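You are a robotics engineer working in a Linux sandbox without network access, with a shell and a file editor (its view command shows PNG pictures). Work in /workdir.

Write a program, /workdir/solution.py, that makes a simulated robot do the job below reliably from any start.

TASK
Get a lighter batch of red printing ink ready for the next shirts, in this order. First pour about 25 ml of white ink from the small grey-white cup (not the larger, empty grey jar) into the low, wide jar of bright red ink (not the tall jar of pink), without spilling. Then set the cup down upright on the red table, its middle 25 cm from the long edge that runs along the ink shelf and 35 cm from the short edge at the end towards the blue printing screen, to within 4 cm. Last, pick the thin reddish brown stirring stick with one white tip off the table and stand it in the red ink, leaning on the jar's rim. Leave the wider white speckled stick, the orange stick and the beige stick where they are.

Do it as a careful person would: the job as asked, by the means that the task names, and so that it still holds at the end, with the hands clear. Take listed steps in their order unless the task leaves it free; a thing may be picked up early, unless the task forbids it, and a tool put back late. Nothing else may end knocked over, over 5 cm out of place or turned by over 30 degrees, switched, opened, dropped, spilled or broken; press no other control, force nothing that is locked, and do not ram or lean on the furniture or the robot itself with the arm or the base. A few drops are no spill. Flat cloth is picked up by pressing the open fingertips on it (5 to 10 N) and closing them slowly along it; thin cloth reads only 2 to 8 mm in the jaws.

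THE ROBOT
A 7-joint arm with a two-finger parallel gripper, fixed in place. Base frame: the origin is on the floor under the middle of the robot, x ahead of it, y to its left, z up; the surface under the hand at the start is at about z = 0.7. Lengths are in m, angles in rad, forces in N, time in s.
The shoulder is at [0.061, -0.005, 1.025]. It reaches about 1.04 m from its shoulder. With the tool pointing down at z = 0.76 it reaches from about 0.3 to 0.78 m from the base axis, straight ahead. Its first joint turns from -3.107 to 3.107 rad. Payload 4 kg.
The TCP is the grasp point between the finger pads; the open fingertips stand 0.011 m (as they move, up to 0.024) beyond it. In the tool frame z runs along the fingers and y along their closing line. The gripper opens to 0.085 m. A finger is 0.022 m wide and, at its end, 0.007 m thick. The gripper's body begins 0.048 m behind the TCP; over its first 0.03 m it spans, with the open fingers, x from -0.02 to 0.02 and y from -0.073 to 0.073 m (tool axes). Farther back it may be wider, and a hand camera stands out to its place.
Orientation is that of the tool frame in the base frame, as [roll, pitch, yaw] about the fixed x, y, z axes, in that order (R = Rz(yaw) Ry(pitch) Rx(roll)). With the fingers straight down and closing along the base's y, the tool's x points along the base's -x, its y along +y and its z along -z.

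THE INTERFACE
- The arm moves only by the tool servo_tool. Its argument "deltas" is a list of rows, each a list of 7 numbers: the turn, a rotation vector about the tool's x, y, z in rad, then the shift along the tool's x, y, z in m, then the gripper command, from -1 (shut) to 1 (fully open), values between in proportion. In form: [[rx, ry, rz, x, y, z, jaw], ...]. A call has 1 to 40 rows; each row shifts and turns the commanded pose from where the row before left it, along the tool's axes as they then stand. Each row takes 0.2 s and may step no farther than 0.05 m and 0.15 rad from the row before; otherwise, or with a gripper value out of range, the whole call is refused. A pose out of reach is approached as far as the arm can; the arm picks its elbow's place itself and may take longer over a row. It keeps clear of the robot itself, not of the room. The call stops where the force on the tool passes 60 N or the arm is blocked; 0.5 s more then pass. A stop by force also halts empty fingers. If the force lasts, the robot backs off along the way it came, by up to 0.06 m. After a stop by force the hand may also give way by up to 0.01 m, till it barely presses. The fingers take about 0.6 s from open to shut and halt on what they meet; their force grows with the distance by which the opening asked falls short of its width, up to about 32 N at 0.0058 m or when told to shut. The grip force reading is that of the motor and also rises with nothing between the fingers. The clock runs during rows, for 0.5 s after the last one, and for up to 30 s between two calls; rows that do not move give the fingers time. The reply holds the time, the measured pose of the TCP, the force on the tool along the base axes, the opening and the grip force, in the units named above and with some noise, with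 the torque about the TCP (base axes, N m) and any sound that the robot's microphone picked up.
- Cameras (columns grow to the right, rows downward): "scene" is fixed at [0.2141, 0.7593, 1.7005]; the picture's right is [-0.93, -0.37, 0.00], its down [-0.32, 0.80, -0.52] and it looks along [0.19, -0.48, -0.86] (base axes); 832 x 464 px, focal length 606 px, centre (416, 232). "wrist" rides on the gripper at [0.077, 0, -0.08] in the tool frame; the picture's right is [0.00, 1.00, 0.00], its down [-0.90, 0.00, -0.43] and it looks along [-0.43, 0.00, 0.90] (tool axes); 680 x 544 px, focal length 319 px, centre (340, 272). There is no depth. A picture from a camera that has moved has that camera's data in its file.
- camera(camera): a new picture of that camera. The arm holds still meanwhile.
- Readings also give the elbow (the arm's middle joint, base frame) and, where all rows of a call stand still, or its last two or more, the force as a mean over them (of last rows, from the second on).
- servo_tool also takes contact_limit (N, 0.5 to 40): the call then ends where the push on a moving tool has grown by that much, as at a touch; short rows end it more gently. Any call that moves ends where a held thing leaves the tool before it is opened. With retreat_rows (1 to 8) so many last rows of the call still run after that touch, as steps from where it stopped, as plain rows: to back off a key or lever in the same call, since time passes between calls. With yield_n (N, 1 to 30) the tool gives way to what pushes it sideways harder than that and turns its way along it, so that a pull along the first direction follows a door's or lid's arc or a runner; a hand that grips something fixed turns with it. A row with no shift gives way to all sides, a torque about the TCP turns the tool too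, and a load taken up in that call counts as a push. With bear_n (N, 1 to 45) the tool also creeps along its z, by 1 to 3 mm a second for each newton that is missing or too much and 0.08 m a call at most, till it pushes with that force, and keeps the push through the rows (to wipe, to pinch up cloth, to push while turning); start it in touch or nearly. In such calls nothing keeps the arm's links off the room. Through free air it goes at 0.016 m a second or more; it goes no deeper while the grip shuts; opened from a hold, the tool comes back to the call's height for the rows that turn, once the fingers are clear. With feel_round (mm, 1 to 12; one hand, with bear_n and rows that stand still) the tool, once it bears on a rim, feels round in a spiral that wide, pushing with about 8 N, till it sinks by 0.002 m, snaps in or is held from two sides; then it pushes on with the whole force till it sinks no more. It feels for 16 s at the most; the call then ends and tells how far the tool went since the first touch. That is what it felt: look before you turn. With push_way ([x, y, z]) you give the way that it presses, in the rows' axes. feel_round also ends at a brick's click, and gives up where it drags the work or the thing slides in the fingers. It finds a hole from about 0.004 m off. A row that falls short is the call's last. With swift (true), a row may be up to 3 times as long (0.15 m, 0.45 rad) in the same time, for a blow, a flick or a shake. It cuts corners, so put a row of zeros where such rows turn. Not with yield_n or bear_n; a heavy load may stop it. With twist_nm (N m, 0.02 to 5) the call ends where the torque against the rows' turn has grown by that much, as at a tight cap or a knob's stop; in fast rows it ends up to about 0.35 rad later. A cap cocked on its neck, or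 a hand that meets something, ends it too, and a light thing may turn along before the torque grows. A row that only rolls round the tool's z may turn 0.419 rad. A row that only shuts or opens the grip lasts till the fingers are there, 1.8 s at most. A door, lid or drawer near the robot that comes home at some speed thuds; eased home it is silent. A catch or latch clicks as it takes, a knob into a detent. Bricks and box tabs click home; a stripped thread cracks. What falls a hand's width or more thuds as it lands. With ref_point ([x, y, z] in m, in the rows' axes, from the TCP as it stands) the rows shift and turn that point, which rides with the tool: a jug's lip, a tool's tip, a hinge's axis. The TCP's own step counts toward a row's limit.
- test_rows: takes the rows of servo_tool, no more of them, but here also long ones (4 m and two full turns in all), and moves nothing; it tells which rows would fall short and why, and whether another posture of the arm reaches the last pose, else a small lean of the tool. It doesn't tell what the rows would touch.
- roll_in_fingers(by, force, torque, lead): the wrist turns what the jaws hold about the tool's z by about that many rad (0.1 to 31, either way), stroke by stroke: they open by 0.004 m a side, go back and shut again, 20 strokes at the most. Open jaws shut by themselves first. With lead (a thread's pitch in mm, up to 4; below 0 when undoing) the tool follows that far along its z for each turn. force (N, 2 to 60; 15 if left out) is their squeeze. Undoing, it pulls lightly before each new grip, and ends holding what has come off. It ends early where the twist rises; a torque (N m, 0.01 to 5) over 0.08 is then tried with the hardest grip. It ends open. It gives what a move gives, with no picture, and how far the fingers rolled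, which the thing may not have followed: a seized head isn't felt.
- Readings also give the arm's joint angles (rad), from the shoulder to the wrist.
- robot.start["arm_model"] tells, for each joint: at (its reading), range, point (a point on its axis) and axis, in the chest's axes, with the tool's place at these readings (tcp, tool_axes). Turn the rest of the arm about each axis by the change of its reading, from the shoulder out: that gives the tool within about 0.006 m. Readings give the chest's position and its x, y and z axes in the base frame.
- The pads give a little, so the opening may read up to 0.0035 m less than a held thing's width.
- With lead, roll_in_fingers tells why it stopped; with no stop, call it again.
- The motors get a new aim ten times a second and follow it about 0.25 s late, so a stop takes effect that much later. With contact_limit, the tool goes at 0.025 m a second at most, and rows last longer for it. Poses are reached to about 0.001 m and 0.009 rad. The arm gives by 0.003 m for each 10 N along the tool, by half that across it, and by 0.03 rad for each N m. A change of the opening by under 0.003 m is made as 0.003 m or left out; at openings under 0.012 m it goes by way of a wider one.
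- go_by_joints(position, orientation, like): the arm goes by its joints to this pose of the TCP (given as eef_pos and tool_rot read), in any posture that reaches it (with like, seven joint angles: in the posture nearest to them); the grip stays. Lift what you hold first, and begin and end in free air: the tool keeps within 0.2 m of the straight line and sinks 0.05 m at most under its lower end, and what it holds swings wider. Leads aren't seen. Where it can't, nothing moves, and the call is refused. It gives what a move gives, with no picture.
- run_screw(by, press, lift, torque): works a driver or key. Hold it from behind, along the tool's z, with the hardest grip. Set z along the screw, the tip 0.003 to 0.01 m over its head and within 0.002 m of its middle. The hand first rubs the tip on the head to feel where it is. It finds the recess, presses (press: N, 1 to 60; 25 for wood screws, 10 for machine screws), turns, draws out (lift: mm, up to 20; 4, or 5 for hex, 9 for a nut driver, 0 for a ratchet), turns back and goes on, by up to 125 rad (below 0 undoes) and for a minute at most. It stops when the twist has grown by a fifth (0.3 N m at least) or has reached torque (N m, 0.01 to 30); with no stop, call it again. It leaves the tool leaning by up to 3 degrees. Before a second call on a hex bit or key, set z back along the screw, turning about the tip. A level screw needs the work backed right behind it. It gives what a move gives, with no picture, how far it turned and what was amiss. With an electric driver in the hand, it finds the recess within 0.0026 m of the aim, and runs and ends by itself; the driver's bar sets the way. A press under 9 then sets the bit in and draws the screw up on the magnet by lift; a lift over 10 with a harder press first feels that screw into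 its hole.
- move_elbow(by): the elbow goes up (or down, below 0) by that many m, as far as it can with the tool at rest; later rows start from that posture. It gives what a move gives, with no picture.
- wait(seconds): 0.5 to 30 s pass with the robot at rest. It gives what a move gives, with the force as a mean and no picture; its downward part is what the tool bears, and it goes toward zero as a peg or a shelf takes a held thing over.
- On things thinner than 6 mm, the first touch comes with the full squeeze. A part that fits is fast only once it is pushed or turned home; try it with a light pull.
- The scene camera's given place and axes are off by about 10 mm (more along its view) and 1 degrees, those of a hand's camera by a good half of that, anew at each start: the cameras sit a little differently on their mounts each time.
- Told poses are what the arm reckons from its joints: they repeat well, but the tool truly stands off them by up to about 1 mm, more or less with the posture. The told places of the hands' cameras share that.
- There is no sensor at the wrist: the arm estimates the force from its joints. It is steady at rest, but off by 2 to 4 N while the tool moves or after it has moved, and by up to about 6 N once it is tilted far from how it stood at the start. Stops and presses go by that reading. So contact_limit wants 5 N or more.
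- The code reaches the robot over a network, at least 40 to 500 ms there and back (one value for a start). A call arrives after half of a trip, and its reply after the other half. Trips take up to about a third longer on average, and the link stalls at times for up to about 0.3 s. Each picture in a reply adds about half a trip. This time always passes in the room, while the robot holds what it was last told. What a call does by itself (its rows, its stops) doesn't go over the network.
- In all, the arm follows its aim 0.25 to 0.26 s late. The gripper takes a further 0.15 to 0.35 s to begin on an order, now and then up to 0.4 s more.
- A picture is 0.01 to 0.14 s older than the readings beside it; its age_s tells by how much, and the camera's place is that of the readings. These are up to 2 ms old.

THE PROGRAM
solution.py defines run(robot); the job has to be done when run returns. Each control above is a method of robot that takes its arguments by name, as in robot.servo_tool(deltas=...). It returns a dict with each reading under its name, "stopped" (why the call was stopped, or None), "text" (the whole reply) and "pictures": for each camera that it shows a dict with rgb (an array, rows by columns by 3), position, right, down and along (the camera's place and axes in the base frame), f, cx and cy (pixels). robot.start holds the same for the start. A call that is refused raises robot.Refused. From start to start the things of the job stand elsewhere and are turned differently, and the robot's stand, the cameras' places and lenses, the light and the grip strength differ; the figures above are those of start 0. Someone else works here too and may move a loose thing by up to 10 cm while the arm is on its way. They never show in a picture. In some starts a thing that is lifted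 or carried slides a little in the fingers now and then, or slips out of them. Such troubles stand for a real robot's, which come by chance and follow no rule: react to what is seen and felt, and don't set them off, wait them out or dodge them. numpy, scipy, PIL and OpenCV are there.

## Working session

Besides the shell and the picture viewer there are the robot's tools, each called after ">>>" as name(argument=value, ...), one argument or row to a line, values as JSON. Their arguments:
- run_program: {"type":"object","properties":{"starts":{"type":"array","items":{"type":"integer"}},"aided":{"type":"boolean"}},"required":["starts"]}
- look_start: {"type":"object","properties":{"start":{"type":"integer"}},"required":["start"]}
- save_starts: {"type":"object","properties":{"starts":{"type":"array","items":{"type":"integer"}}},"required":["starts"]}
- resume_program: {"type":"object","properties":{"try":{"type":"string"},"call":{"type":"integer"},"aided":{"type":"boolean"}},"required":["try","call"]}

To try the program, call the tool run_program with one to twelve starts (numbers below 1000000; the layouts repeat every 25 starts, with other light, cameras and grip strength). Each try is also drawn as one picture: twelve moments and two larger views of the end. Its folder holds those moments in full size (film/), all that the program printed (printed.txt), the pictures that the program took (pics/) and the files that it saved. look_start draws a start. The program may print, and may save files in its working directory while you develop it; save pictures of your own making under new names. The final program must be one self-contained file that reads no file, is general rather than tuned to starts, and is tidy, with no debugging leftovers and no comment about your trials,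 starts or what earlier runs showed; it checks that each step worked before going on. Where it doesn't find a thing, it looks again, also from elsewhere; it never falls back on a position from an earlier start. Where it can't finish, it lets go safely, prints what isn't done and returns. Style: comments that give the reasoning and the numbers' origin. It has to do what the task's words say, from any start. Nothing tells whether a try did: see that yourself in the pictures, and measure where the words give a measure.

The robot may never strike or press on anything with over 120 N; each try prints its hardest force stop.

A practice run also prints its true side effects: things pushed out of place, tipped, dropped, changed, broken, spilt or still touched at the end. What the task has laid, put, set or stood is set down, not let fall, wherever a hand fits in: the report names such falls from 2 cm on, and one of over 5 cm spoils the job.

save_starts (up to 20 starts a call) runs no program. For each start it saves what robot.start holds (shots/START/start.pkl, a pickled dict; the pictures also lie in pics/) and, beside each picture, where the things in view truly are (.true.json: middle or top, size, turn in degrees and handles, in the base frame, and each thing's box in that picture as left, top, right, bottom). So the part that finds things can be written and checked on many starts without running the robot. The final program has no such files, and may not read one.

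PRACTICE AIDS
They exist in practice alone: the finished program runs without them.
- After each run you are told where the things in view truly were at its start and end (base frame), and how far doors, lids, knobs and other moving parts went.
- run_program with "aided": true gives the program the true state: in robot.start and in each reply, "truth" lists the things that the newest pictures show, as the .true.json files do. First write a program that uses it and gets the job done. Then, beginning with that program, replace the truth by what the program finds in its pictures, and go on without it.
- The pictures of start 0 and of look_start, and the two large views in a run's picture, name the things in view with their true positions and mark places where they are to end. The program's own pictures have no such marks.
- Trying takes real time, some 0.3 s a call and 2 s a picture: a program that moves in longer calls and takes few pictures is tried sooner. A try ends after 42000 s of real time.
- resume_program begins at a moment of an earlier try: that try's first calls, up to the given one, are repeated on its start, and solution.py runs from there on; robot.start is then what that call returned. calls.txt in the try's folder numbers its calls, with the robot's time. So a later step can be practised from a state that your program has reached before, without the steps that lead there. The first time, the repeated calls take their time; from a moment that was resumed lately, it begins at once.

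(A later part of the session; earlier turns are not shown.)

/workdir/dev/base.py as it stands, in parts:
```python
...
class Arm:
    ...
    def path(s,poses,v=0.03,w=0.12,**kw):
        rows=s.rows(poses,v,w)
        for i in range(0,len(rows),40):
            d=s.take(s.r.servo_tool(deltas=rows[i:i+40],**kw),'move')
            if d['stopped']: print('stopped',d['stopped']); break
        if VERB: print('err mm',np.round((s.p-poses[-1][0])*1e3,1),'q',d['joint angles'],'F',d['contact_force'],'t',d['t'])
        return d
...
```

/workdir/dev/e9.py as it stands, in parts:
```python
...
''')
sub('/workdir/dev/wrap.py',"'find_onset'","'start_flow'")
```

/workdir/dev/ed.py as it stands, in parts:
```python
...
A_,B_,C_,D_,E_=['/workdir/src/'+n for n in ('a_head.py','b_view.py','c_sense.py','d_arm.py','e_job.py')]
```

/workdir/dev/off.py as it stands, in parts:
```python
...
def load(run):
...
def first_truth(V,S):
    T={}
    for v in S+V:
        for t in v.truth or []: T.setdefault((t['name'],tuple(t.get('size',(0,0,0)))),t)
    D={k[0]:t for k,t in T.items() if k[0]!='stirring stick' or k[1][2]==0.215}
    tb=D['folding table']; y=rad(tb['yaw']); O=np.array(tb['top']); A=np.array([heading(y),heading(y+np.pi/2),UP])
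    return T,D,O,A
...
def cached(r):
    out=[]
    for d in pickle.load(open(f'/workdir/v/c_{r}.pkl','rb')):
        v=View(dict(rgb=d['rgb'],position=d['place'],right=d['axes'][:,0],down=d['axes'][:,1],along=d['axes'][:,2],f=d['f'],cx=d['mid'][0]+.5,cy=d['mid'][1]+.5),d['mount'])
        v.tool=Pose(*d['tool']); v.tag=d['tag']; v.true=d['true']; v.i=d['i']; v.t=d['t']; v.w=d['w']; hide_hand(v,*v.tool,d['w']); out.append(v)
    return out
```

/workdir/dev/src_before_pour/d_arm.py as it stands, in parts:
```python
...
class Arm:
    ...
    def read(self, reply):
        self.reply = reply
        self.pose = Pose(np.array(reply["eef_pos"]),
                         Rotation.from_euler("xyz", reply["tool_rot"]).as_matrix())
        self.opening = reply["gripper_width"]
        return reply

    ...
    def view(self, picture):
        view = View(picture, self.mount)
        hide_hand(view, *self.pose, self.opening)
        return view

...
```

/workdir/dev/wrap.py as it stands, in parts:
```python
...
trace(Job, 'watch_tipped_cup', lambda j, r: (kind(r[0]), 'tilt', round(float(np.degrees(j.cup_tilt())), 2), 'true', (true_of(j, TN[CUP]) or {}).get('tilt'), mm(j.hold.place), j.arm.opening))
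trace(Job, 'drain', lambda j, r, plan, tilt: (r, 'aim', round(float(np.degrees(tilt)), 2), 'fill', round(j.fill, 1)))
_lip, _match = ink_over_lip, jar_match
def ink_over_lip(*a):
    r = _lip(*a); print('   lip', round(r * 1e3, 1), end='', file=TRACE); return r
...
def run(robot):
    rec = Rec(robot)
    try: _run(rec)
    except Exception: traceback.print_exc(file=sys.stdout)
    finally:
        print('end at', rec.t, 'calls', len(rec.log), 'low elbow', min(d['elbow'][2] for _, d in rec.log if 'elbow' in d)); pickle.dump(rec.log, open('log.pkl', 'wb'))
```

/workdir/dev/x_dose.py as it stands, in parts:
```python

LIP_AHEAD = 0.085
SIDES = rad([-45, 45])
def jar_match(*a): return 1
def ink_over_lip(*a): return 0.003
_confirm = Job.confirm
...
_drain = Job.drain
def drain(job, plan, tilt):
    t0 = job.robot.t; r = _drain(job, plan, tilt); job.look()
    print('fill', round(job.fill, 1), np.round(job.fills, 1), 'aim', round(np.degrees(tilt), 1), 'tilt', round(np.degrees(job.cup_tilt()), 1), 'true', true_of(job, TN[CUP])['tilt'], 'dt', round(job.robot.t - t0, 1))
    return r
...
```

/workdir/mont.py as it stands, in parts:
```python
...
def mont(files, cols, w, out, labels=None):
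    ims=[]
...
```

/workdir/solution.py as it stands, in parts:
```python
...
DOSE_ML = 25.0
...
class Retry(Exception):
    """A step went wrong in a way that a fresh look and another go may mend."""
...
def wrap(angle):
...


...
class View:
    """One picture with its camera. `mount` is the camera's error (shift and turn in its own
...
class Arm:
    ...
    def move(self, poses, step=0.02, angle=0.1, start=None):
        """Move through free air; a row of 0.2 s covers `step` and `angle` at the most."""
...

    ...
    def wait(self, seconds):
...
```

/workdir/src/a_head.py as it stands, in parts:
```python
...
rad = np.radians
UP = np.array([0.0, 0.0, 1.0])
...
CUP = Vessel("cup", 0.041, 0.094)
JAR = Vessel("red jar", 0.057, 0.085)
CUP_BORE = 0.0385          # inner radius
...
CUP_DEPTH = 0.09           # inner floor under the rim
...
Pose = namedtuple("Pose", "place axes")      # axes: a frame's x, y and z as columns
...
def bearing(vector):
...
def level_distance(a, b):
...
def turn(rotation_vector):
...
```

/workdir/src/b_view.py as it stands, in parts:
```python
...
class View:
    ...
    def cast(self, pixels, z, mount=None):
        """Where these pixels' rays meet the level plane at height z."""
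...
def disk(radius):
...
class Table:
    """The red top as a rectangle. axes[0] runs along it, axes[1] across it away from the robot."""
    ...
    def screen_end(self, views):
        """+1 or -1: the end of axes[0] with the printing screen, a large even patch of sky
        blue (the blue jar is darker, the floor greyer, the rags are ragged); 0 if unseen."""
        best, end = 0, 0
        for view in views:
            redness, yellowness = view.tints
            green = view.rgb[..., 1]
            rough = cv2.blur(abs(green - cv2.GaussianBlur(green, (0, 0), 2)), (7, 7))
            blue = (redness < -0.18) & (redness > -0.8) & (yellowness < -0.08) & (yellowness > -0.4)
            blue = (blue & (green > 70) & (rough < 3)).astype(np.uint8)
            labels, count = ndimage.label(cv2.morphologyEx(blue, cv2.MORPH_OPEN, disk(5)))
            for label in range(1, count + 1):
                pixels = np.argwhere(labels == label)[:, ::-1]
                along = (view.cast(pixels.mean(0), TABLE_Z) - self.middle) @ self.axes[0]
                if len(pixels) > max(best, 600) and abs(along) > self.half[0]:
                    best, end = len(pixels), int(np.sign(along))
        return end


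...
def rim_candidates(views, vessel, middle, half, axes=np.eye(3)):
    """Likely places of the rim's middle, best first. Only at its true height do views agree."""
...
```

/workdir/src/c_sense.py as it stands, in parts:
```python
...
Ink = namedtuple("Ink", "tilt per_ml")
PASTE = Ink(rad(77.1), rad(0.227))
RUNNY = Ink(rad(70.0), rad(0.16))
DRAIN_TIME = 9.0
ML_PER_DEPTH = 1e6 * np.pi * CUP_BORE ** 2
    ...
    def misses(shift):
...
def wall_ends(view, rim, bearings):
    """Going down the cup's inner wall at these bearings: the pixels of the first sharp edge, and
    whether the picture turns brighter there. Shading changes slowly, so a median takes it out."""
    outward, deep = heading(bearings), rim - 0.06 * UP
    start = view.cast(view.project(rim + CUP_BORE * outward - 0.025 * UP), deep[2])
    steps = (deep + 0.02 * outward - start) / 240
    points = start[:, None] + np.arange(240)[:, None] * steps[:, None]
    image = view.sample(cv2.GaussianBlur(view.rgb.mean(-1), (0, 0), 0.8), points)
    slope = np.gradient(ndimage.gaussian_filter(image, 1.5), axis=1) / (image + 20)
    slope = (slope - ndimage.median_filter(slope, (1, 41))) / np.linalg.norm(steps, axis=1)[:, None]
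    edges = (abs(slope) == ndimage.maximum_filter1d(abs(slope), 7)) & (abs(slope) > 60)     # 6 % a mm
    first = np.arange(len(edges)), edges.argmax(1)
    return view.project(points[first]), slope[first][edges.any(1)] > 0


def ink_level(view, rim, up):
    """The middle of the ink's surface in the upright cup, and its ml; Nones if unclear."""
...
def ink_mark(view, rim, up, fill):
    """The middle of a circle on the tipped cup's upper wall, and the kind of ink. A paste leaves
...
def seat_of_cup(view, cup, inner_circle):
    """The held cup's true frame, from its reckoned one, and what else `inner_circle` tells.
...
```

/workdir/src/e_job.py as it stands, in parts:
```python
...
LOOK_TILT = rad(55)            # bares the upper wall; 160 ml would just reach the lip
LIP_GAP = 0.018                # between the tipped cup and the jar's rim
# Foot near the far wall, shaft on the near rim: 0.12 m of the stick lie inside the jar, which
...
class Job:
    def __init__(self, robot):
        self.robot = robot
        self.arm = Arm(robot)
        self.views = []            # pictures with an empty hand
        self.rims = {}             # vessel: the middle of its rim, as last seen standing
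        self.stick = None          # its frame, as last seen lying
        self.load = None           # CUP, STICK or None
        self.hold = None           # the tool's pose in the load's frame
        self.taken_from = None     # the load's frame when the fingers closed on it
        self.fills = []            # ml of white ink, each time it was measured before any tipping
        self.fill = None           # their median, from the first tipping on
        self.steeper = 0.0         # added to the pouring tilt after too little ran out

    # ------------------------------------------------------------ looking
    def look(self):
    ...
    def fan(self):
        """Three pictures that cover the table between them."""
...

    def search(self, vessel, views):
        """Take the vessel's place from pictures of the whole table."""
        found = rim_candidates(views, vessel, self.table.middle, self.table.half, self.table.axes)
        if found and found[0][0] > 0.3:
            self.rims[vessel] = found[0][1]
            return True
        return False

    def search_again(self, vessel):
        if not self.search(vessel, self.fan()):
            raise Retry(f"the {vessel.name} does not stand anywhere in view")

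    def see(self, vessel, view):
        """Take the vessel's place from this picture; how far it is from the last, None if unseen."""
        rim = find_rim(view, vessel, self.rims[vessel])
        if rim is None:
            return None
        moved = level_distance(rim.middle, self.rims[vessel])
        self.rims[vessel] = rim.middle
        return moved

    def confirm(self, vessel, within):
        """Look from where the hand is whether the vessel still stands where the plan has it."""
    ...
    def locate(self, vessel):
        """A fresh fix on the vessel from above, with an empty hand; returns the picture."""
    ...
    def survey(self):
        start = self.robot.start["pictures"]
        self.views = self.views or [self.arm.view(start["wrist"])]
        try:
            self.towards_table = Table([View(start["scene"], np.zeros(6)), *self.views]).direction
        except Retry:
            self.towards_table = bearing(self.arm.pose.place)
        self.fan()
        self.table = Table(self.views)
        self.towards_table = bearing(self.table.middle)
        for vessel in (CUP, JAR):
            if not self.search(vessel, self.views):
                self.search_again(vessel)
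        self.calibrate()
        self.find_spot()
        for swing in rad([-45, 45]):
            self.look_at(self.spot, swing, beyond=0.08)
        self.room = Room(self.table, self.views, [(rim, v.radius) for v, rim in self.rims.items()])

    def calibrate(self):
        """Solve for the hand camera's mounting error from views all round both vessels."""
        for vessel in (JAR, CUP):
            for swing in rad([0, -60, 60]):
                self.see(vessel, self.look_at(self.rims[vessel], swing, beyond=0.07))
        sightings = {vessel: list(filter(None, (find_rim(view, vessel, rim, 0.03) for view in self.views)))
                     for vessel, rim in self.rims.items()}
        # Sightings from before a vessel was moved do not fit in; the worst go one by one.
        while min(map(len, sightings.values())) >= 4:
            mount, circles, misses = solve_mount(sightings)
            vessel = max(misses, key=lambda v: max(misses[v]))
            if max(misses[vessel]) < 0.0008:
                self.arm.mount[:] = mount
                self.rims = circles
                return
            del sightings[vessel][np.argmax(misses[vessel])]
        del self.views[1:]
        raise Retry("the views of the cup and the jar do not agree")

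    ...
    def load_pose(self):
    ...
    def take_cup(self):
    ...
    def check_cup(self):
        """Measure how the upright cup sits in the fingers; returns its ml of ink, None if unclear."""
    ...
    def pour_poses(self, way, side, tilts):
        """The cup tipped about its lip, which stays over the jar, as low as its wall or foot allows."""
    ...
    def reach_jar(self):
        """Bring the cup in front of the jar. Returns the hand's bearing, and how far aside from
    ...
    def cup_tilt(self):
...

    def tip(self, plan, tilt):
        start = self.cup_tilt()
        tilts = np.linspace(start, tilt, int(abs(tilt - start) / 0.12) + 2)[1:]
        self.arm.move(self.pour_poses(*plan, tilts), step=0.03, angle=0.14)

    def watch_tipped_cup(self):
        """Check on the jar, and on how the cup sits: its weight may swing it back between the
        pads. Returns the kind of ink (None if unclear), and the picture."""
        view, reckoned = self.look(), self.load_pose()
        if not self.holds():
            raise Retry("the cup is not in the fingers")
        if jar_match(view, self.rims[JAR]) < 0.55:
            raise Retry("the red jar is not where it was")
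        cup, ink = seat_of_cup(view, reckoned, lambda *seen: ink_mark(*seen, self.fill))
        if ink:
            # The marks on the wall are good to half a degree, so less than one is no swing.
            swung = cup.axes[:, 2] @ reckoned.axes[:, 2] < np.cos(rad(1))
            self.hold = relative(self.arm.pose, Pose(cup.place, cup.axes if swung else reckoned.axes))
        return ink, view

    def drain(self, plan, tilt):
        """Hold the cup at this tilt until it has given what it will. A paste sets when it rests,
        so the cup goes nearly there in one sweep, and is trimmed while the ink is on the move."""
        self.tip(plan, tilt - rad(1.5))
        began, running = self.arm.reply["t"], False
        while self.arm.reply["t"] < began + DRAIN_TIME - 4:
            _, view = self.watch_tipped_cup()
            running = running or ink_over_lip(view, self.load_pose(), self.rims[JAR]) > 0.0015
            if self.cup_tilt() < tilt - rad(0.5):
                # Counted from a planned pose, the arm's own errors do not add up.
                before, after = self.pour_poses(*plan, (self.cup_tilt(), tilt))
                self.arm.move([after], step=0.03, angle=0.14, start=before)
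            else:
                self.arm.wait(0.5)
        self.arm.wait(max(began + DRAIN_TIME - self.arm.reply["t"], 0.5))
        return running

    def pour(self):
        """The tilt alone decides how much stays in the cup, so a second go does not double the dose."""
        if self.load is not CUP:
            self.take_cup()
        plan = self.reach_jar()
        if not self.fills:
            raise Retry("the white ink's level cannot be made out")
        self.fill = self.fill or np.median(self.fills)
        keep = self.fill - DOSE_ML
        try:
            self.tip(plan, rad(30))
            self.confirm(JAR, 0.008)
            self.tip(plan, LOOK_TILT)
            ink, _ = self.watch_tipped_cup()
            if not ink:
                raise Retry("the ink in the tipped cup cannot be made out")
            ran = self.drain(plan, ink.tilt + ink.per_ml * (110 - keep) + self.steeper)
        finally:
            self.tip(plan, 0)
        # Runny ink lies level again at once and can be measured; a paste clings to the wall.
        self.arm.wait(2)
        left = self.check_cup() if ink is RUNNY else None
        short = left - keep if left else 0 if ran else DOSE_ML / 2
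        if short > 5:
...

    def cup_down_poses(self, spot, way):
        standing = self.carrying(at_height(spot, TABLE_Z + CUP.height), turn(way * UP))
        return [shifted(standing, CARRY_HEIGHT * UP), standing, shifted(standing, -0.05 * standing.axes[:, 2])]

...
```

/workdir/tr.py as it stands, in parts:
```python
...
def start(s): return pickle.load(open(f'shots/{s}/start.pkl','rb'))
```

```bash
cd /workdir; grep -rl "spill" runs/*/*.txt t*.py dev/*.py 2>/dev/null | head; tail -3 runs/017_start2/calls.txt; ls runs/017_start2/film; grep -n -i -E "spill|\b(45|38|31)\b" t4[4-9].py | head
```

```text
53 110.7 s servo_tool
54 112.3 s wait
55 112.5 s camera
00_0s.png
01_8s.png
02_23s.png
03_31s.png
04_49s.png
05_60s.png
06_71s.png
07_80s.png
08_90s.png
09_97s.png
10_111s.png
11_113s.png
t47.py:4:for r,fill,ks in [('016_start0',139.3,(29,31)),('016_start1',141.4,(31,)),('016_start27',127.5,(22,34)),('017_start6',111.4,(19,)),('017_start8',135.8,(22,)),('017_start9',144.4,(31,)),('017_start9',144.4,(30,))]:
t49.py:15:        points = middle + (CUP.radius + np.linspace(-0.0015, 0.0015, 31))[:, None] * outward[:, None]
```

```bash
cd /workdir; cat > t50.py <<'E'
exec(open('dev/off.py').read())
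from mont import mont
V,S,m=load('019_start54')
sel=[v for v in V if 'find_spot' in v.tag][:4]
mont([cv2.cvtColor(v.rgb.astype(np.uint8),cv2.COLOR_RGB2BGR) for v in sel],4,480,'v/a.png')
V,S,m=load('019_start53'); T,D,O,A=first_truth(V,S)
tb=Table(V[:4])
for vs,n in ((V[:4],'4'),(V[1:4],'fan'),(S+V[:4],'scene+4'),(S,'scene'),*[([v],'single') for v in V[:5]]):
    print(n,[(round(float(s),2),np.round(p[:2],2).tolist()) for s,p in rim_candidates(vs,CUP,tb.middle,tb.half,tb.axes)])
E
python t50.py
```

```text
Traceback (most recent call last):
  File "/workdir/t50.py", line 5, in <module>
    mont([cv2.cvtColor(v.rgb.astype(np.uint8),cv2.COLOR_RGB2BGR) for v in sel],4,480,'v/a.png')
    ~~~~^^^^^^^^^^^^^^^^^^^^^^^^^^^^^^^^^^^^^^^^^^^^^^^^^^^^^^^^^^^^^^^^^^^^^^^^^^^^^^^^^^^^^^^
  File "/workdir/mont.py", line 10, in mont
    h=max(i.shape[0] for i in ims)
ValueError: max() iterable argument is empty
```

```bash
cd /workdir; sed -i "s/sel=\[v for v in V if 'find_spot' in v.tag\]\[:4\]/sel=V[10:14]; print([v.tag for v in V[9:15]])/" t50.py; python t50.py
```

```text
['look_at/look_from/look/look', 'look_towards/look_from/look/look', 'look_towards/look_from/look/look', 'look_towards/look_from/look/look', 'look_towards/look_from/look/look', 'look_towards/look_from/look/look']
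4 [(0.38, [0.63, 0.2]), (0.28, [0.23, -0.28]), (0.27, [0.53, -0.6])]
fan [(0.48, [0.64, 0.21]), (0.28, [0.23, -0.28]), (0.27, [0.53, -0.6])]
scene+4 [(0.57, [0.34, -0.01]), (0.31, [0.64, 0.2]), (0.31, [0.26, -0.15])]
scene [(0.56, [0.34, -0.01]), (0.36, [0.64, 0.26]), (0.36, [0.38, -0.08])]
single [(0.39, [0.69, 0.0]), (0.34, [0.7, 0.28]), (0.34, [0.61, 0.17])]
single [(0.35, [0.65, -0.04]), (0.26, [0.22, -0.35]), (0.23, [0.52, -0.61])]
single [(0.4, [0.63, 0.24]), (0.32, [0.6, 0.16]), (0.3, [0.45, -0.57])]
single [(0.54, [0.63, 0.21]), (0.23, [0.5, 0.54]), (0.21, [0.67, 0.02])]
single [(0.23, [0.62, 0.14])]
```

View /workdir/v/a.png

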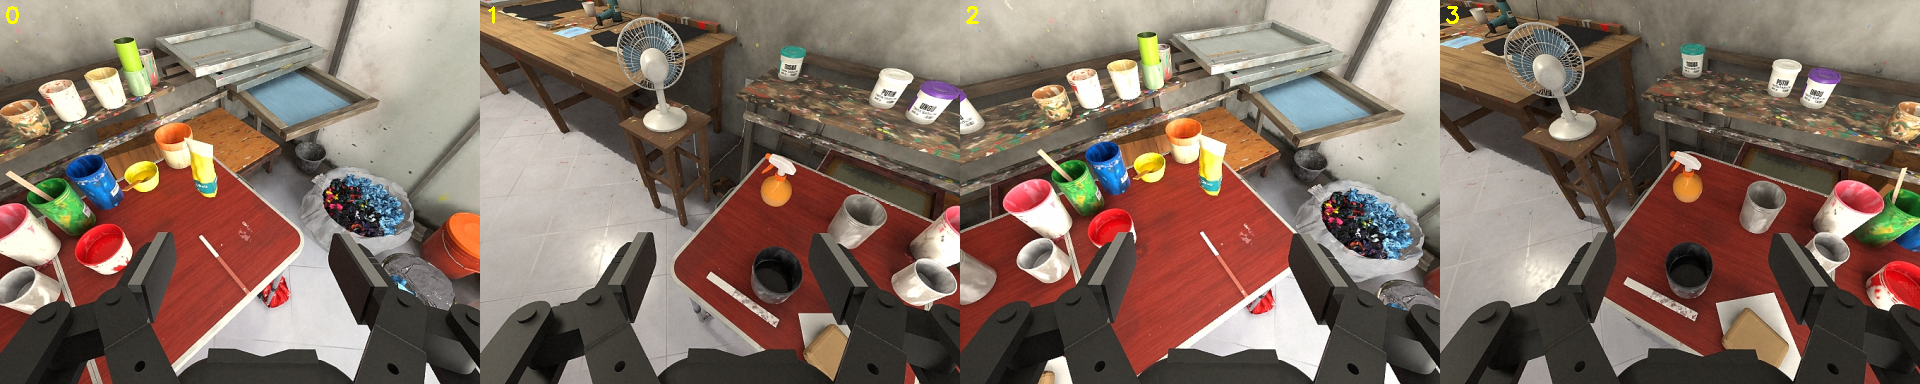

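```bash
cd /workdir; cat > t51.py <<'E'
exec(open('dev/off.py').read())
V,S,m=load('019_start54')
for v,(x,y) in ((V[10],(310,100)),(V[12],(365,105))):
    x,y=int(x*680/480),int(y*680/480); sl=np.s_[y-8:y+8,x-15:x+15]
    r,yl=v.tints; g=v.rgb[...,1]; rough=cv2.blur(abs(g - cv2.GaussianBlur(g, (0, 0), 2)), (7, 7))
    print([np.percentile(a[sl],[5,50,95]).round(2).tolist() for a in (r,yl,g,rough)])
E
python t51.py; ls shots | tr '\n' ' '
```

```text
[[-0.28, -0.27, -0.26], [-0.09, -0.09, -0.08], [166.0, 171.0, 176.0], [1.97, 2.34, 2.87]]
[[-0.27, -0.27, -0.26], [-0.09, -0.09, -0.08], [184.95, 190.0, 197.0], [2.06, 2.43, 3.2]]
0 1 10 11 12 2 3 4 5 6 7 8 9 
```

```bash
cd /workdir; cat > t52.py <<'E'
exec(open('dev/off.py').read())
from multiprocessing import Pool
def work(r):
    try: V,S,m=load(r); T,D,O,A=first_truth(V,S)
    except Exception as e: return r+' fail'
    out=[]
    for v in V[:16]:
        redness, yellowness = v.tints
        green = cv2.GaussianBlur(v.rgb[..., 1],(0,0),1)
        rough = cv2.blur(abs(green - cv2.GaussianBlur(green, (0, 0), 2)), (7, 7))/(green+1)
        blue = (redness < -0.17) & (redness > -0.8) & (yellowness < -0.04) & (yellowness > -0.4)
        blue = (blue & (green > 70) & (rough < 0.015)).astype(np.uint8)
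        labels, count = ndimage.label(cv2.morphologyEx(blue, cv2.MORPH_OPEN, disk(5)))
        for l in range(1,count+1):
            k=labels==l; px=np.argwhere(k)[:, ::-1]; u=(v.cast(px.mean(0),0.7)-O)@A[0]
            if len(px)>250 and abs(u)>0.6: out.append((int(np.sign(u)),len(px),*[round(float(np.median(a[k])),3) for a in (redness,yellowness,rough)]))
    good=sorted([o for o in out if o[0]>0],key=lambda o:-o[1])[:2]; bad=sorted([o for o in out if o[0]<0],key=lambda o:-o[1])[:1]
    return f'{r} {[g[1:] for g in good]} BAD {[g[1:] for g in bad]}'
R=[os.path.basename(p) for p in sorted(glob.glob('runs/0*')) if p[5:8] in('009','011','016','019') and os.path.exists(p+'/log.pkl')]
with Pool(4) as p: print('\n'.join(p.map(work,R)))
E
python t52.py; nproc
```

```text
009_start0 [(6035, -0.347, -0.161, 0.005), (4691, -0.343, -0.16, 0.005)] BAD []
009_start10 [(11232, -0.288, -0.14, 0.005), (7234, -0.294, -0.139, 0.005)] BAD []
009_start11 [(10152, -0.341, -0.164, 0.003), (4735, -0.346, -0.165, 0.004)] BAD []
009_start12 [(11189, -0.367, -0.176, 0.006), (10191, -0.369, -0.177, 0.006)] BAD []
009_start2 [(1385, -0.322, -0.143, 0.005)] BAD []
009_start3 [(12475, -0.304, -0.137, 0.003), (5452, -0.307, -0.136, 0.003)] BAD []
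009_start4 [(4414, -0.304, -0.143, 0.004)] BAD []
009_start5 [(12360, -0.336, -0.162, 0.003), (10764, -0.336, -0.161, 0.003)] BAD []
009_start6 [(14380, -0.302, -0.138, 0.003), (11791, -0.302, -0.138, 0.003)] BAD []
009_start7 [(9181, -0.365, -0.184, 0.004), (7977, -0.366, -0.184, 0.004)] BAD []
009_start8 [(6989, -0.316, -0.151, 0.004), (5936, -0.314, -0.15, 0.004)] BAD []
009_start9 [(14436, -0.379, -0.18, 0.004), (8614, -0.376, -0.179, 0.004)] BAD []
011_start0 fail
011_start27 fail
011_start3 fail
011_start31 fail
011_start5 fail
011_start7 fail
016_start0 [(8399, -0.342, -0.159, 0.004), (3481, -0.346, -0.161, 0.005)] BAD []
016_start1 [(9445, -0.335, -0.167, 0.003), (7465, -0.33, -0.165, 0.003)] BAD []
016_start26 [(11049, -0.378, -0.179, 0.004), (4585, -0.374, -0.178, 0.004)] BAD []
016_start27 [(978, -0.306, -0.134, 0.005)] BAD []
019_start50 [(10281, -0.363, -0.164, 0.005), (6403, -0.368, -0.165, 0.005)] BAD []
019_start51 [(10941, -0.273, -0.133, 0.003)] BAD []
019_start52 [(1714, -0.324, -0.154, 0.005)] BAD []
019_start53 [(7967, -0.337, -0.15, 0.003), (7939, -0.331, -0.15, 0.003)] BAD []
019_start54 [(4521, -0.268, -0.084, 0.005), (3982, -0.272, -0.085, 0.005)] BAD []
019_start55 [(11425, -0.3, -0.129, 0.004), (528, -0.289, -0.124, 0.005)] BAD []
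019_start56 [(13674, -0.295, -0.145, 0.005), (10158, -0.303, -0.145, 0.005)] BAD []
019_start57 [(4564, -0.307, -0.149, 0.005), (1762, -0.313, -0.152, 0.006)] BAD []
019_start58 [(5825, -0.323, -0.154, 0.003)] BAD []
019_start59 [(13672, -0.335, -0.161, 0.005), (4159, -0.336, -0.161, 0.005)] BAD []
2
```

```bash
cd /workdir; python - <<'E'
import sys; sys.path.insert(0,'dev')
s=open('src/b_view.py').read()
old=s[s.index("            green = view.rgb[..., 1]\n            rough"):s.index("            labels, count = ndimage.label(cv2.morphologyEx(blue")]
new='''            green = cv2.GaussianBlur(view.rgb[..., 1], (0, 0), 1)
            rough = cv2.blur(abs(green - cv2.GaussianBlur(green, (0, 0), 2)), (7, 7))
            blue = (redness < -0.17) & (redness > -0.8) & (yellowness < -0.02) & (yellowness > -0.4)
            blue = (blue & (green > 70) & (rough < 0.015 * green)).astype(np.uint8)
'''
open('src/b_view.py','w').write(s.replace(old,new))
E
cat > t53.py <<'E'
exec(open('dev/off.py').read())
from multiprocessing import Pool
def work(r):
    V,S,m=load(r); T,D,O,A=first_truth(V,S); tb=Table(V[:4]); o=r
    for ves,n in ((CUP,'white mixing cup'),(JAR,'red ink jar')):
        for vs in (V[:4],S[:1]+V[:4],S[:1]):
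            c=rim_candidates(vs,ves,tb.middle,tb.half,tb.axes)
            g=[s for s,p in c if level_distance(p,D[n]['centre'])<0.05]; b=[s for s,p in c if level_distance(p,D[n]['centre'])>=0.05]
            o+=f'  {g[0] if g else 0:.2f}/{b[0] if b else 0:.2f}'
        o+=' |'
    return o
R=[os.path.basename(p) for p in sorted(glob.glob('runs/0*')) if p[5:8] in('009','019') and os.path.exists(p+'/log.pkl')]
with Pool(2) as p: print('\n'.join(p.map(work,R)))
E
python t53.py
```

```text
009_start0  0.60/0.41  0.69/0.35  0.65/0.38 |  0.77/0.17  0.79/0.15  0.66/0.43 |
009_start10  0.69/0.37  0.67/0.32  0.64/0.36 |  0.75/0.23  0.70/0.19  0.64/0.27 |
009_start11  0.74/0.36  0.70/0.31  0.68/0.33 |  0.87/0.16  0.82/0.00  0.69/0.00 |
009_start12  0.71/0.34  0.69/0.38  0.58/0.34 |  0.81/0.18  0.78/0.00  0.60/0.00 |
009_start2  0.80/0.40  0.82/0.36  0.67/0.38 |  0.84/0.00  0.84/0.00  0.65/0.37 |
009_start3  0.74/0.36  0.72/0.29  0.51/0.34 |  0.62/0.27  0.67/0.19  0.61/0.00 |
009_start4  0.77/0.44  0.74/0.31  0.66/0.36 |  0.81/0.00  0.82/0.00  0.68/0.00 |
009_start5  0.77/0.40  0.73/0.33  0.53/0.37 |  0.78/0.32  0.78/0.23  0.62/0.00 |
009_start6  0.61/0.42  0.63/0.42  0.57/0.31 |  0.78/0.19  0.76/0.30  0.66/0.48 |
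009_start7  0.72/0.38  0.48/0.28  0.64/0.38 |  0.77/0.20  0.67/0.00  0.64/0.00 |
009_start8  0.82/0.43  0.81/0.37  0.60/0.42 |  0.80/0.20  0.82/0.21  0.65/0.66 |
009_start9  0.73/0.37  0.78/0.30  0.67/0.36 |  0.73/0.27  0.78/0.18  0.70/0.00 |
019_start50  0.70/0.36  0.69/0.33  0.65/0.37 |  0.78/0.23  0.71/0.22  0.69/0.51 |
019_start51  0.76/0.32  0.59/0.31  0.58/0.36 |  0.79/0.30  0.59/0.30  0.71/0.43 |
019_start52  0.65/0.40  0.48/0.24  0.51/0.33 |  0.75/0.16  0.62/0.00  0.64/0.21 |
019_start53  0.00/0.38  0.57/0.31  0.56/0.36 |  0.72/0.00  0.76/0.00  0.64/0.00 |
019_start54  0.65/0.32  0.52/0.33  0.67/0.38 |  0.75/0.16  0.65/0.00  0.68/0.20 |
019_start55  0.63/0.32  0.67/0.25  0.56/0.35 |  0.73/0.31  0.75/0.34  0.62/0.67 |
019_start56  0.70/0.49  0.64/0.49  0.39/0.37 |  0.72/0.19  0.75/0.22  0.65/0.56 |
019_start57  0.68/0.36  0.65/0.36  0.60/0.28 |  0.79/0.17  0.76/0.18  0.71/0.18 |
019_start58  0.71/0.44  0.76/0.37  0.64/0.38 |  0.78/0.00  0.78/0.00  0.65/0.00 |
019_start59  0.77/0.45  0.71/0.40  0.58/0.30 |  0.79/0.20  0.71/0.00  0.59/0.22 |
```

```bash
cd /workdir; cat > t54.py <<'E'
exec(open('dev/off.py').read())
from scipy.optimize import brentq
R=CUP_BORE*1e3; H=CUP_DEPTH*1e3
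xs=np.linspace(-R,R,801); wd=2*np.sqrt(np.maximum(R*R-xs*xs,0))
def vol(t,h):  # ml with level h mm over the lip
    z=np.clip(H+h/np.cos(t)-(R-xs)*np.tan(t),0,H); return np.trapezoid(z*wd,xs)/1e3
def head(t,V): return brentq(lambda h: vol(t,h)-V,-200,70) if t>0.1 else -50
def history(r):
    L=pickle.load(open(f'runs/{r}/log.pkl','rb')); T=[];A=[]; ax0=None; prev=None
    for tag,d in L[1:]:
        if 'eef_pos' not in d: continue
        ax=Rotation.from_euler('xyz',d['tool_rot']).as_matrix()
        if ax0 is None and 'tip' in tag: ax0=prev
        if ax0 is not None:
            a=np.arccos(min((ax@ax0.T)[2,2],1)); n=len(d['call'][1].get('deltas',[]))
            if n: T+=[d['t']-0.25-0.2*n,d['t']-0.25]; A+=[A[-1] if A else 0,a]
            if a<0.2 and max(A)>1: break
        prev=ax
    return np.array(T),np.array(A)
def sim(T,A,V,k,n):
    for t in np.arange(T[0],T[-1],0.05):
        a=np.interp(t,T,A)
        if a>0.8: V-=0.05*k*(max(head(a,V),0)/8)**n
    return V
if __name__=='__main__':
    for r in ('018_start6',):
        V=cached(r)
        for v in V:
            if 'check_cup' in v.tag:
                way=bearing(v.tool.axes[:,1])+np.pi/2; print(r,v.t,seat_of_cup(v,Pose(v.tool.place+0.021*UP,turn(way*UP)),ink_level)[1])
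    for r,V0 in (('019_start51',143.9),('019_start56',119.9),('018_start6',119.9)):
        T,A=history(r); print(r,np.round(T-T[0],1),np.degrees(A).round(1),head(A.max(),V0))
        for n,k in ((1.5,2),(2.5,2),(3.5,2)): print('  ',n,k,round(V0-sim(T,A,V0,k,n),1))
E
python t54.py
```

```text
018_start6 89.7 110.95359346182309
018_start6 94.0 111.33854418541856
018_start6 100.4 111.04383715164393
018_start6 122.0 None
018_start6 126.3 None
019_start51 [ 0.   2.   3.1  3.9  5.2  5.6  6.9  7.1 16.6 18.6] [ 0.  29.2 29.2 54.8 54.8 66.5 66.5 67.9 67.9  0.3] 9.474211944276522
   1.5 2 21.0
   2.5 2 20.2
   3.5 2 19.6
019_start56 [ 0.   2.   2.7  3.5  4.3  4.9  5.7  5.9 15.1 17.3] [ 0.  30.3 30.3 54.8 54.8 70.9 70.9 72.7 72.7  0.6] 10.423387681812873
   1.5 2 22.5
   2.5 2 22.9
   3.5 2 23.1
018_start6 [ 0.   2.2  3.2  4.4  5.2  5.6  6.6  7.   8.1  8.5  9.5  9.9 11.  11.4
 12.4 12.8 13.8 16.2] [ 0.  40.2 40.2 79.1 79.1 79.  79.  79.  79.  79.  79.  79.  79.  79.
 79.  79.  79.   0.6] 16.21919021182408
   1.5 2 39.2
   2.5 2 48.3
   3.5 2 53.1
```

```bash
cd /workdir; cat > t55.py <<'E'
exec(open('t54.py').read().split("if __name__")[0])
data=[('019_start51',143.9,17.1,0.1),('019_start56',119.9,17.4,0.0),('018_start6',111.1,45,-0.7)]
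Hs=[history(d[0]) for d in data]
for n in (1.5,2.5,3,3.5):
    f=lambda x:[d[1]-sim(T,A+rad(d[3])*(A>1),d[1],x[0],n)-d[2] for d,(T,A) in zip(data,Hs)]
    s=least_squares(f,[1.5]); print(n,s.x.round(2),np.round(s.fun,1))
    k=s.x[0]
    # rocking protocol
    def proto(aim,V,cyc=1.9,total=9):
        T=[0,0.6];A=[rad(55),aim]; t=0.6
        for c in range(2):
            t+=cyc-0.8; T+=[t,t+.4,t+.8]; A+=[aim,aim-rad(7),aim]; t+=.8
        T+=[0.6+total+0.4,0.6+total+0.4+2.2];A+=[aim,0]
        return V-sim(np.array(T),np.array(A),V,k,n)
    print('   ',[(V,amt,round(float(np.degrees(brentq(lambda a: proto(a,V)-amt,rad(58),rad(85),xtol=1e-3))),1)) for V,amt in ((112,25),(135,25),(153,25),(120,10),(120,17))])
E
python t55.py
```

```text
1.5 [2.26] [ 6.2  7.2 -9.6]
    [(112, 25, 75.0), (135, 25, 71.1), (153, 25, 68.2), (120, 10, 67.9), (120, 17, 70.7)]
2.5 [2.] [ 3.6  5.6 -6.6]
    [(112, 25, 75.1), (135, 25, 71.2), (153, 25, 68.4), (120, 10, 69.3), (120, 17, 71.6)]
3 [1.89] [ 2.6  5.  -5.6]
    [(112, 25, 75.1), (135, 25, 71.2), (153, 25, 68.4), (120, 10, 69.7), (120, 17, 71.8)]
3.5 [1.8] [ 1.9  4.5 -4.9]
    [(112, 25, 75.2), (135, 25, 71.3), (153, 25, 68.4), (120, 10, 70.0), (120, 17, 71.9)]
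```

```bash
cd /workdir; cat > t55.py <<'E'
exec(open('t54.py').read().split("if __name__")[0])
def sim(T,A,V,k,n,h0):
    for t in np.arange(T[0],T[-1],0.05):
        a=np.interp(t,T,A)
        if a>0.8: V-=0.05*k*(max(head(a,V)-h0,0)/4)**n
    return V
data=[('019_start51',143.9,17.1,0.1),('019_start56',119.9,17.4,0.0),('018_start6',111.1,45,-0.7)]
Hs=[history(d[0]) for d in data]
for n in (1,1.5,3):
    f=lambda x:[d[1]-sim(T,A+rad(d[3])*(A>1),d[1],x[0],n,x[1])-d[2] for d,(T,A) in zip(data,Hs)]
    s=least_squares(f,[2,4]); print(n,s.x.round(2),np.round(s.fun,1))
    k,h0=s.x
    def proto(aim,V,cyc=1.9,total=9):
        T=[0,0.6];A=[rad(55),aim]; t=0.6
        for c in range(2):
            t+=cyc-0.8; T+=[t,t+.4,t+.8]; A+=[aim,aim-rad(7),aim]; t+=.8
        T+=[0.6+total+0.4,0.6+total+0.4+2.2];A+=[aim,0]
        return V-sim(np.array(T),np.array(A),V,k,n,h0)
    print('   ',[(V,amt,round(float(np.degrees(brentq(lambda a: proto(a,V)-amt,rad(58),rad(85),xtol=1e-3))),1)) for V,amt in ((112,25),(135,25),(153,25),(120,25),(120,17),(120,10))])
E
python t55.py
```

```text
1 [25.46  7.19] [-0.9  3.4 -2.7]
    [(112, 25, 74.8), (135, 25, 70.8), (153, 25, 67.9), (120, 25, 73.4), (120, 17, 72.0), (120, 10, 70.8)]
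1.5 [29.87  7.11] [-0.9  3.4 -2.7]
    [(112, 25, 74.9), (135, 25, 70.9), (153, 25, 68.0), (120, 25, 73.4), (120, 17, 72.0), (120, 10, 70.9)]
3 [20.77  6.22] [-0.9  3.4 -2.6]
    [(112, 25, 74.9), (135, 25, 71.0), (153, 25, 68.1), (120, 25, 73.5), (120, 17, 72.1), (120, 10, 70.9)]
```

```bash
cd /workdir; cat dev/ed.py; python - <<'E'
def sub(f, old, new):
    s=open(f).read(); assert s.count(old)==1,(s.count(old),old); open(f,'w').write(s.replace(old,new))
def cut(f, a, b, new):
    s=open(f).read(); i=s.index(a); j=s.index(b,i); open(f,'w').write(s[:i]+new+s[j:])
E_='src/e_job.py'; C_='src/c_sense.py'
sub(C_,"RUNNY = Ink(rad(70.0), rad(0.16))","RUNNY = Ink(rad(71.0), rad(0.17))")
sub(C_,"DRAIN_TIME = 9.0","DRAIN_TIME = 10.0")
sub(E_,"""        self.fills = []            # ml of white ink, each time it was measured before any tipping
        self.fill = None           # their median, from the first tipping on
        self.steeper = 0.0         # added to the pouring tilt after too little ran out
""","""        self.misses = []           # places where a close look did not show the vessel sought
        self.fills = []            # ml of white ink in the upright cup, each time it was measured
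        self.keep = None           # ml that are to stay in the cup
        self.poured = False
        self.steeper = {PASTE: 0, RUNNY: 0}        # added to the tilt after too little ran out
""")
cut(E_,"    def search(self, vessel, views):","    def see(",'''    def search(self, vessel, views):
        """Take the vessel's place from pictures of the whole table. The true one scores over
        0.45, and other jars under it; a place that has let a close look down ranks lower."""
        found = [(score - 0.15 * sum(level_distance(place, miss) < 0.04 for miss in self.misses), *place)
                 for score, place in rim_candidates(views, vessel, self.table.middle, self.table.half,
                                                    self.table.axes) if score > 0.3]
        if found:
            self.rims[vessel] = np.array(max(found)[1:])
        return bool(found)

    def search_again(self, vessel):
        """The fixed camera adds the table's near edge, which the fingers hide from the hand's."""
        views = self.fan() + [View(self.robot.camera(camera="scene")["pictures"]["scene"], np.zeros(6))]
        if not self.search(vessel, views):
            raise Retry(f"the {vessel.name} does not stand anywhere in view")

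''')
sub(E_,"""                return view
            self.search_again(vessel)
""","""                return view
            self.misses.append(self.rims[vessel])
            self.search_again(vessel)
""")
sub(E_,"""        self.views = self.views or [self.arm.view(start["wrist"])]
        try:
            self.towards_table = Table([View(start["scene"], np.zeros(6)), *self.views]).direction
""","""        scene = View(start["scene"], np.zeros(6))
        self.views = self.views or [self.arm.view(start["wrist"])]
        try:
            self.towards_table = Table([scene, *self.views]).direction
""")
sub(E_,"if not self.search(vessel, self.views):","if not self.search(vessel, [scene, *self.views]):")
sub(E_,"""            for swing in rad([0, -60, 60]):
""","""            self.locate(vessel)
            for swing in rad([-60, 60]):
""")
cut(E_,"    def tip(self, plan, tilt):","    def watch_tipped_cup",'''    def tip(self, plan, *tilts):
        """Tip the cup to each of these tilts in turn, without a pause."""
        stops = [self.cup_tilt(), *tilts]
        path = [tilt for start, end in zip(stops, stops[1:])
                for tilt in np.linspace(start, end, int(abs(end - start) / 0.12) + 2)[1:]]
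        self.arm.move(self.pour_poses(*plan, path), step=0.03, angle=0.14)

''')
sub(E_,"ink_mark(*seen, self.fill))","ink_mark(*seen, self.fills[-1]))")
cut(E_,"    def drain(self, plan, tilt):","    def cup_down_poses",'''    def drain(self, plan, tilt):
        """Hold the cup at this tilt until it has given what it will; True if ink was seen to run.
        A paste that rests behind the lip sets, so the cup is rocked back a little after each look."""
        self.tip(plan, tilt - rad(1.5))
        began, bulges = self.arm.reply["t"], []
        for _ in range(3):
            _, view = self.watch_tipped_cup()
            bulges.append(ink_over_lip(view, self.load_pose(), self.rims[JAR]))
            self.tip(plan, tilt - ROCK, tilt)
        bulges.append(ink_over_lip(self.look(), self.load_pose(), self.rims[JAR]))
        self.arm.wait(max(began + DRAIN_TIME - self.arm.reply["t"], 0.5))
        return max(bulges) > 0.0015

    def pour(self):
        """The tilt alone decides how much stays in the cup, so a second go does not double the dose."""
        if self.poured:
            return
        if self.load is not CUP:
            self.take_cup()
        plan = self.reach_jar()
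        if not self.fills:
            raise Retry("the white ink's level cannot be made out")
        self.keep = self.keep or np.median(self.fills) - DOSE_ML
        try:
            self.tip(plan, rad(30))
            self.confirm(JAR, 0.008)
            self.tip(plan, LOOK_TILT)
            ink, _ = self.watch_tipped_cup()
            if not ink:
                raise Retry("the ink in the tipped cup cannot be made out")
            self.poured = self.drain(plan, ink.tilt + ink.per_ml * (110 - self.keep) + self.steeper[ink])
        finally:
            self.tip(plan, 0)
        # Runny ink lies level again at once and can be measured; a paste clings to the wall.
        self.arm.wait(2)
        left = self.check_cup() if ink is RUNNY else None
        short = left - self.keep if left else 0 if self.poured else DOSE_ML / 2
        self.poured = short < 6
        if not self.poured:
            self.steeper[ink] += ink.per_ml * short
            raise Retry("too little ink has run out")

''')
sub(E_,"LIP_GAP = 0.018 ","ROCK = rad(8)                  # a paste that has set starts again after about 5 degrees\nLIP_GAP = 0.018 ")
W='dev/wrap.py'
sub(W,"'fill', round(j.fill, 1)))","'keep', round(j.keep, 1)))")
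X='dev/x_dose.py'
sub(X,"print('fill', round(job.fill, 1), np.round(job.fills, 1),","print('keep', round(job.keep, 1), np.round(job.fills, 1),")
E
./mk.sh dev/wrap.py dev/x_dose.py; grep -n "\.fill\b" solution.py
```

```text
def sub(p,a,b,n=1):
    s=open(p).read(); assert s.count(a)>=1,(p,a); open(p,'w').write(s.replace(a,b) if n==0 else s.replace(a,b,n))
def cut(p,a,b,new):
    s=open(p).read(); i=s.index(a); j=s.index(b,i) if b else len(s); open(p,'w').write(s[:i]+new+s[j:])
A_,B_,C_,D_,E_=['/workdir/src/'+n for n in ('a_head.py','b_view.py','c_sense.py','d_arm.py','e_job.py')]
1439 solution.py
```

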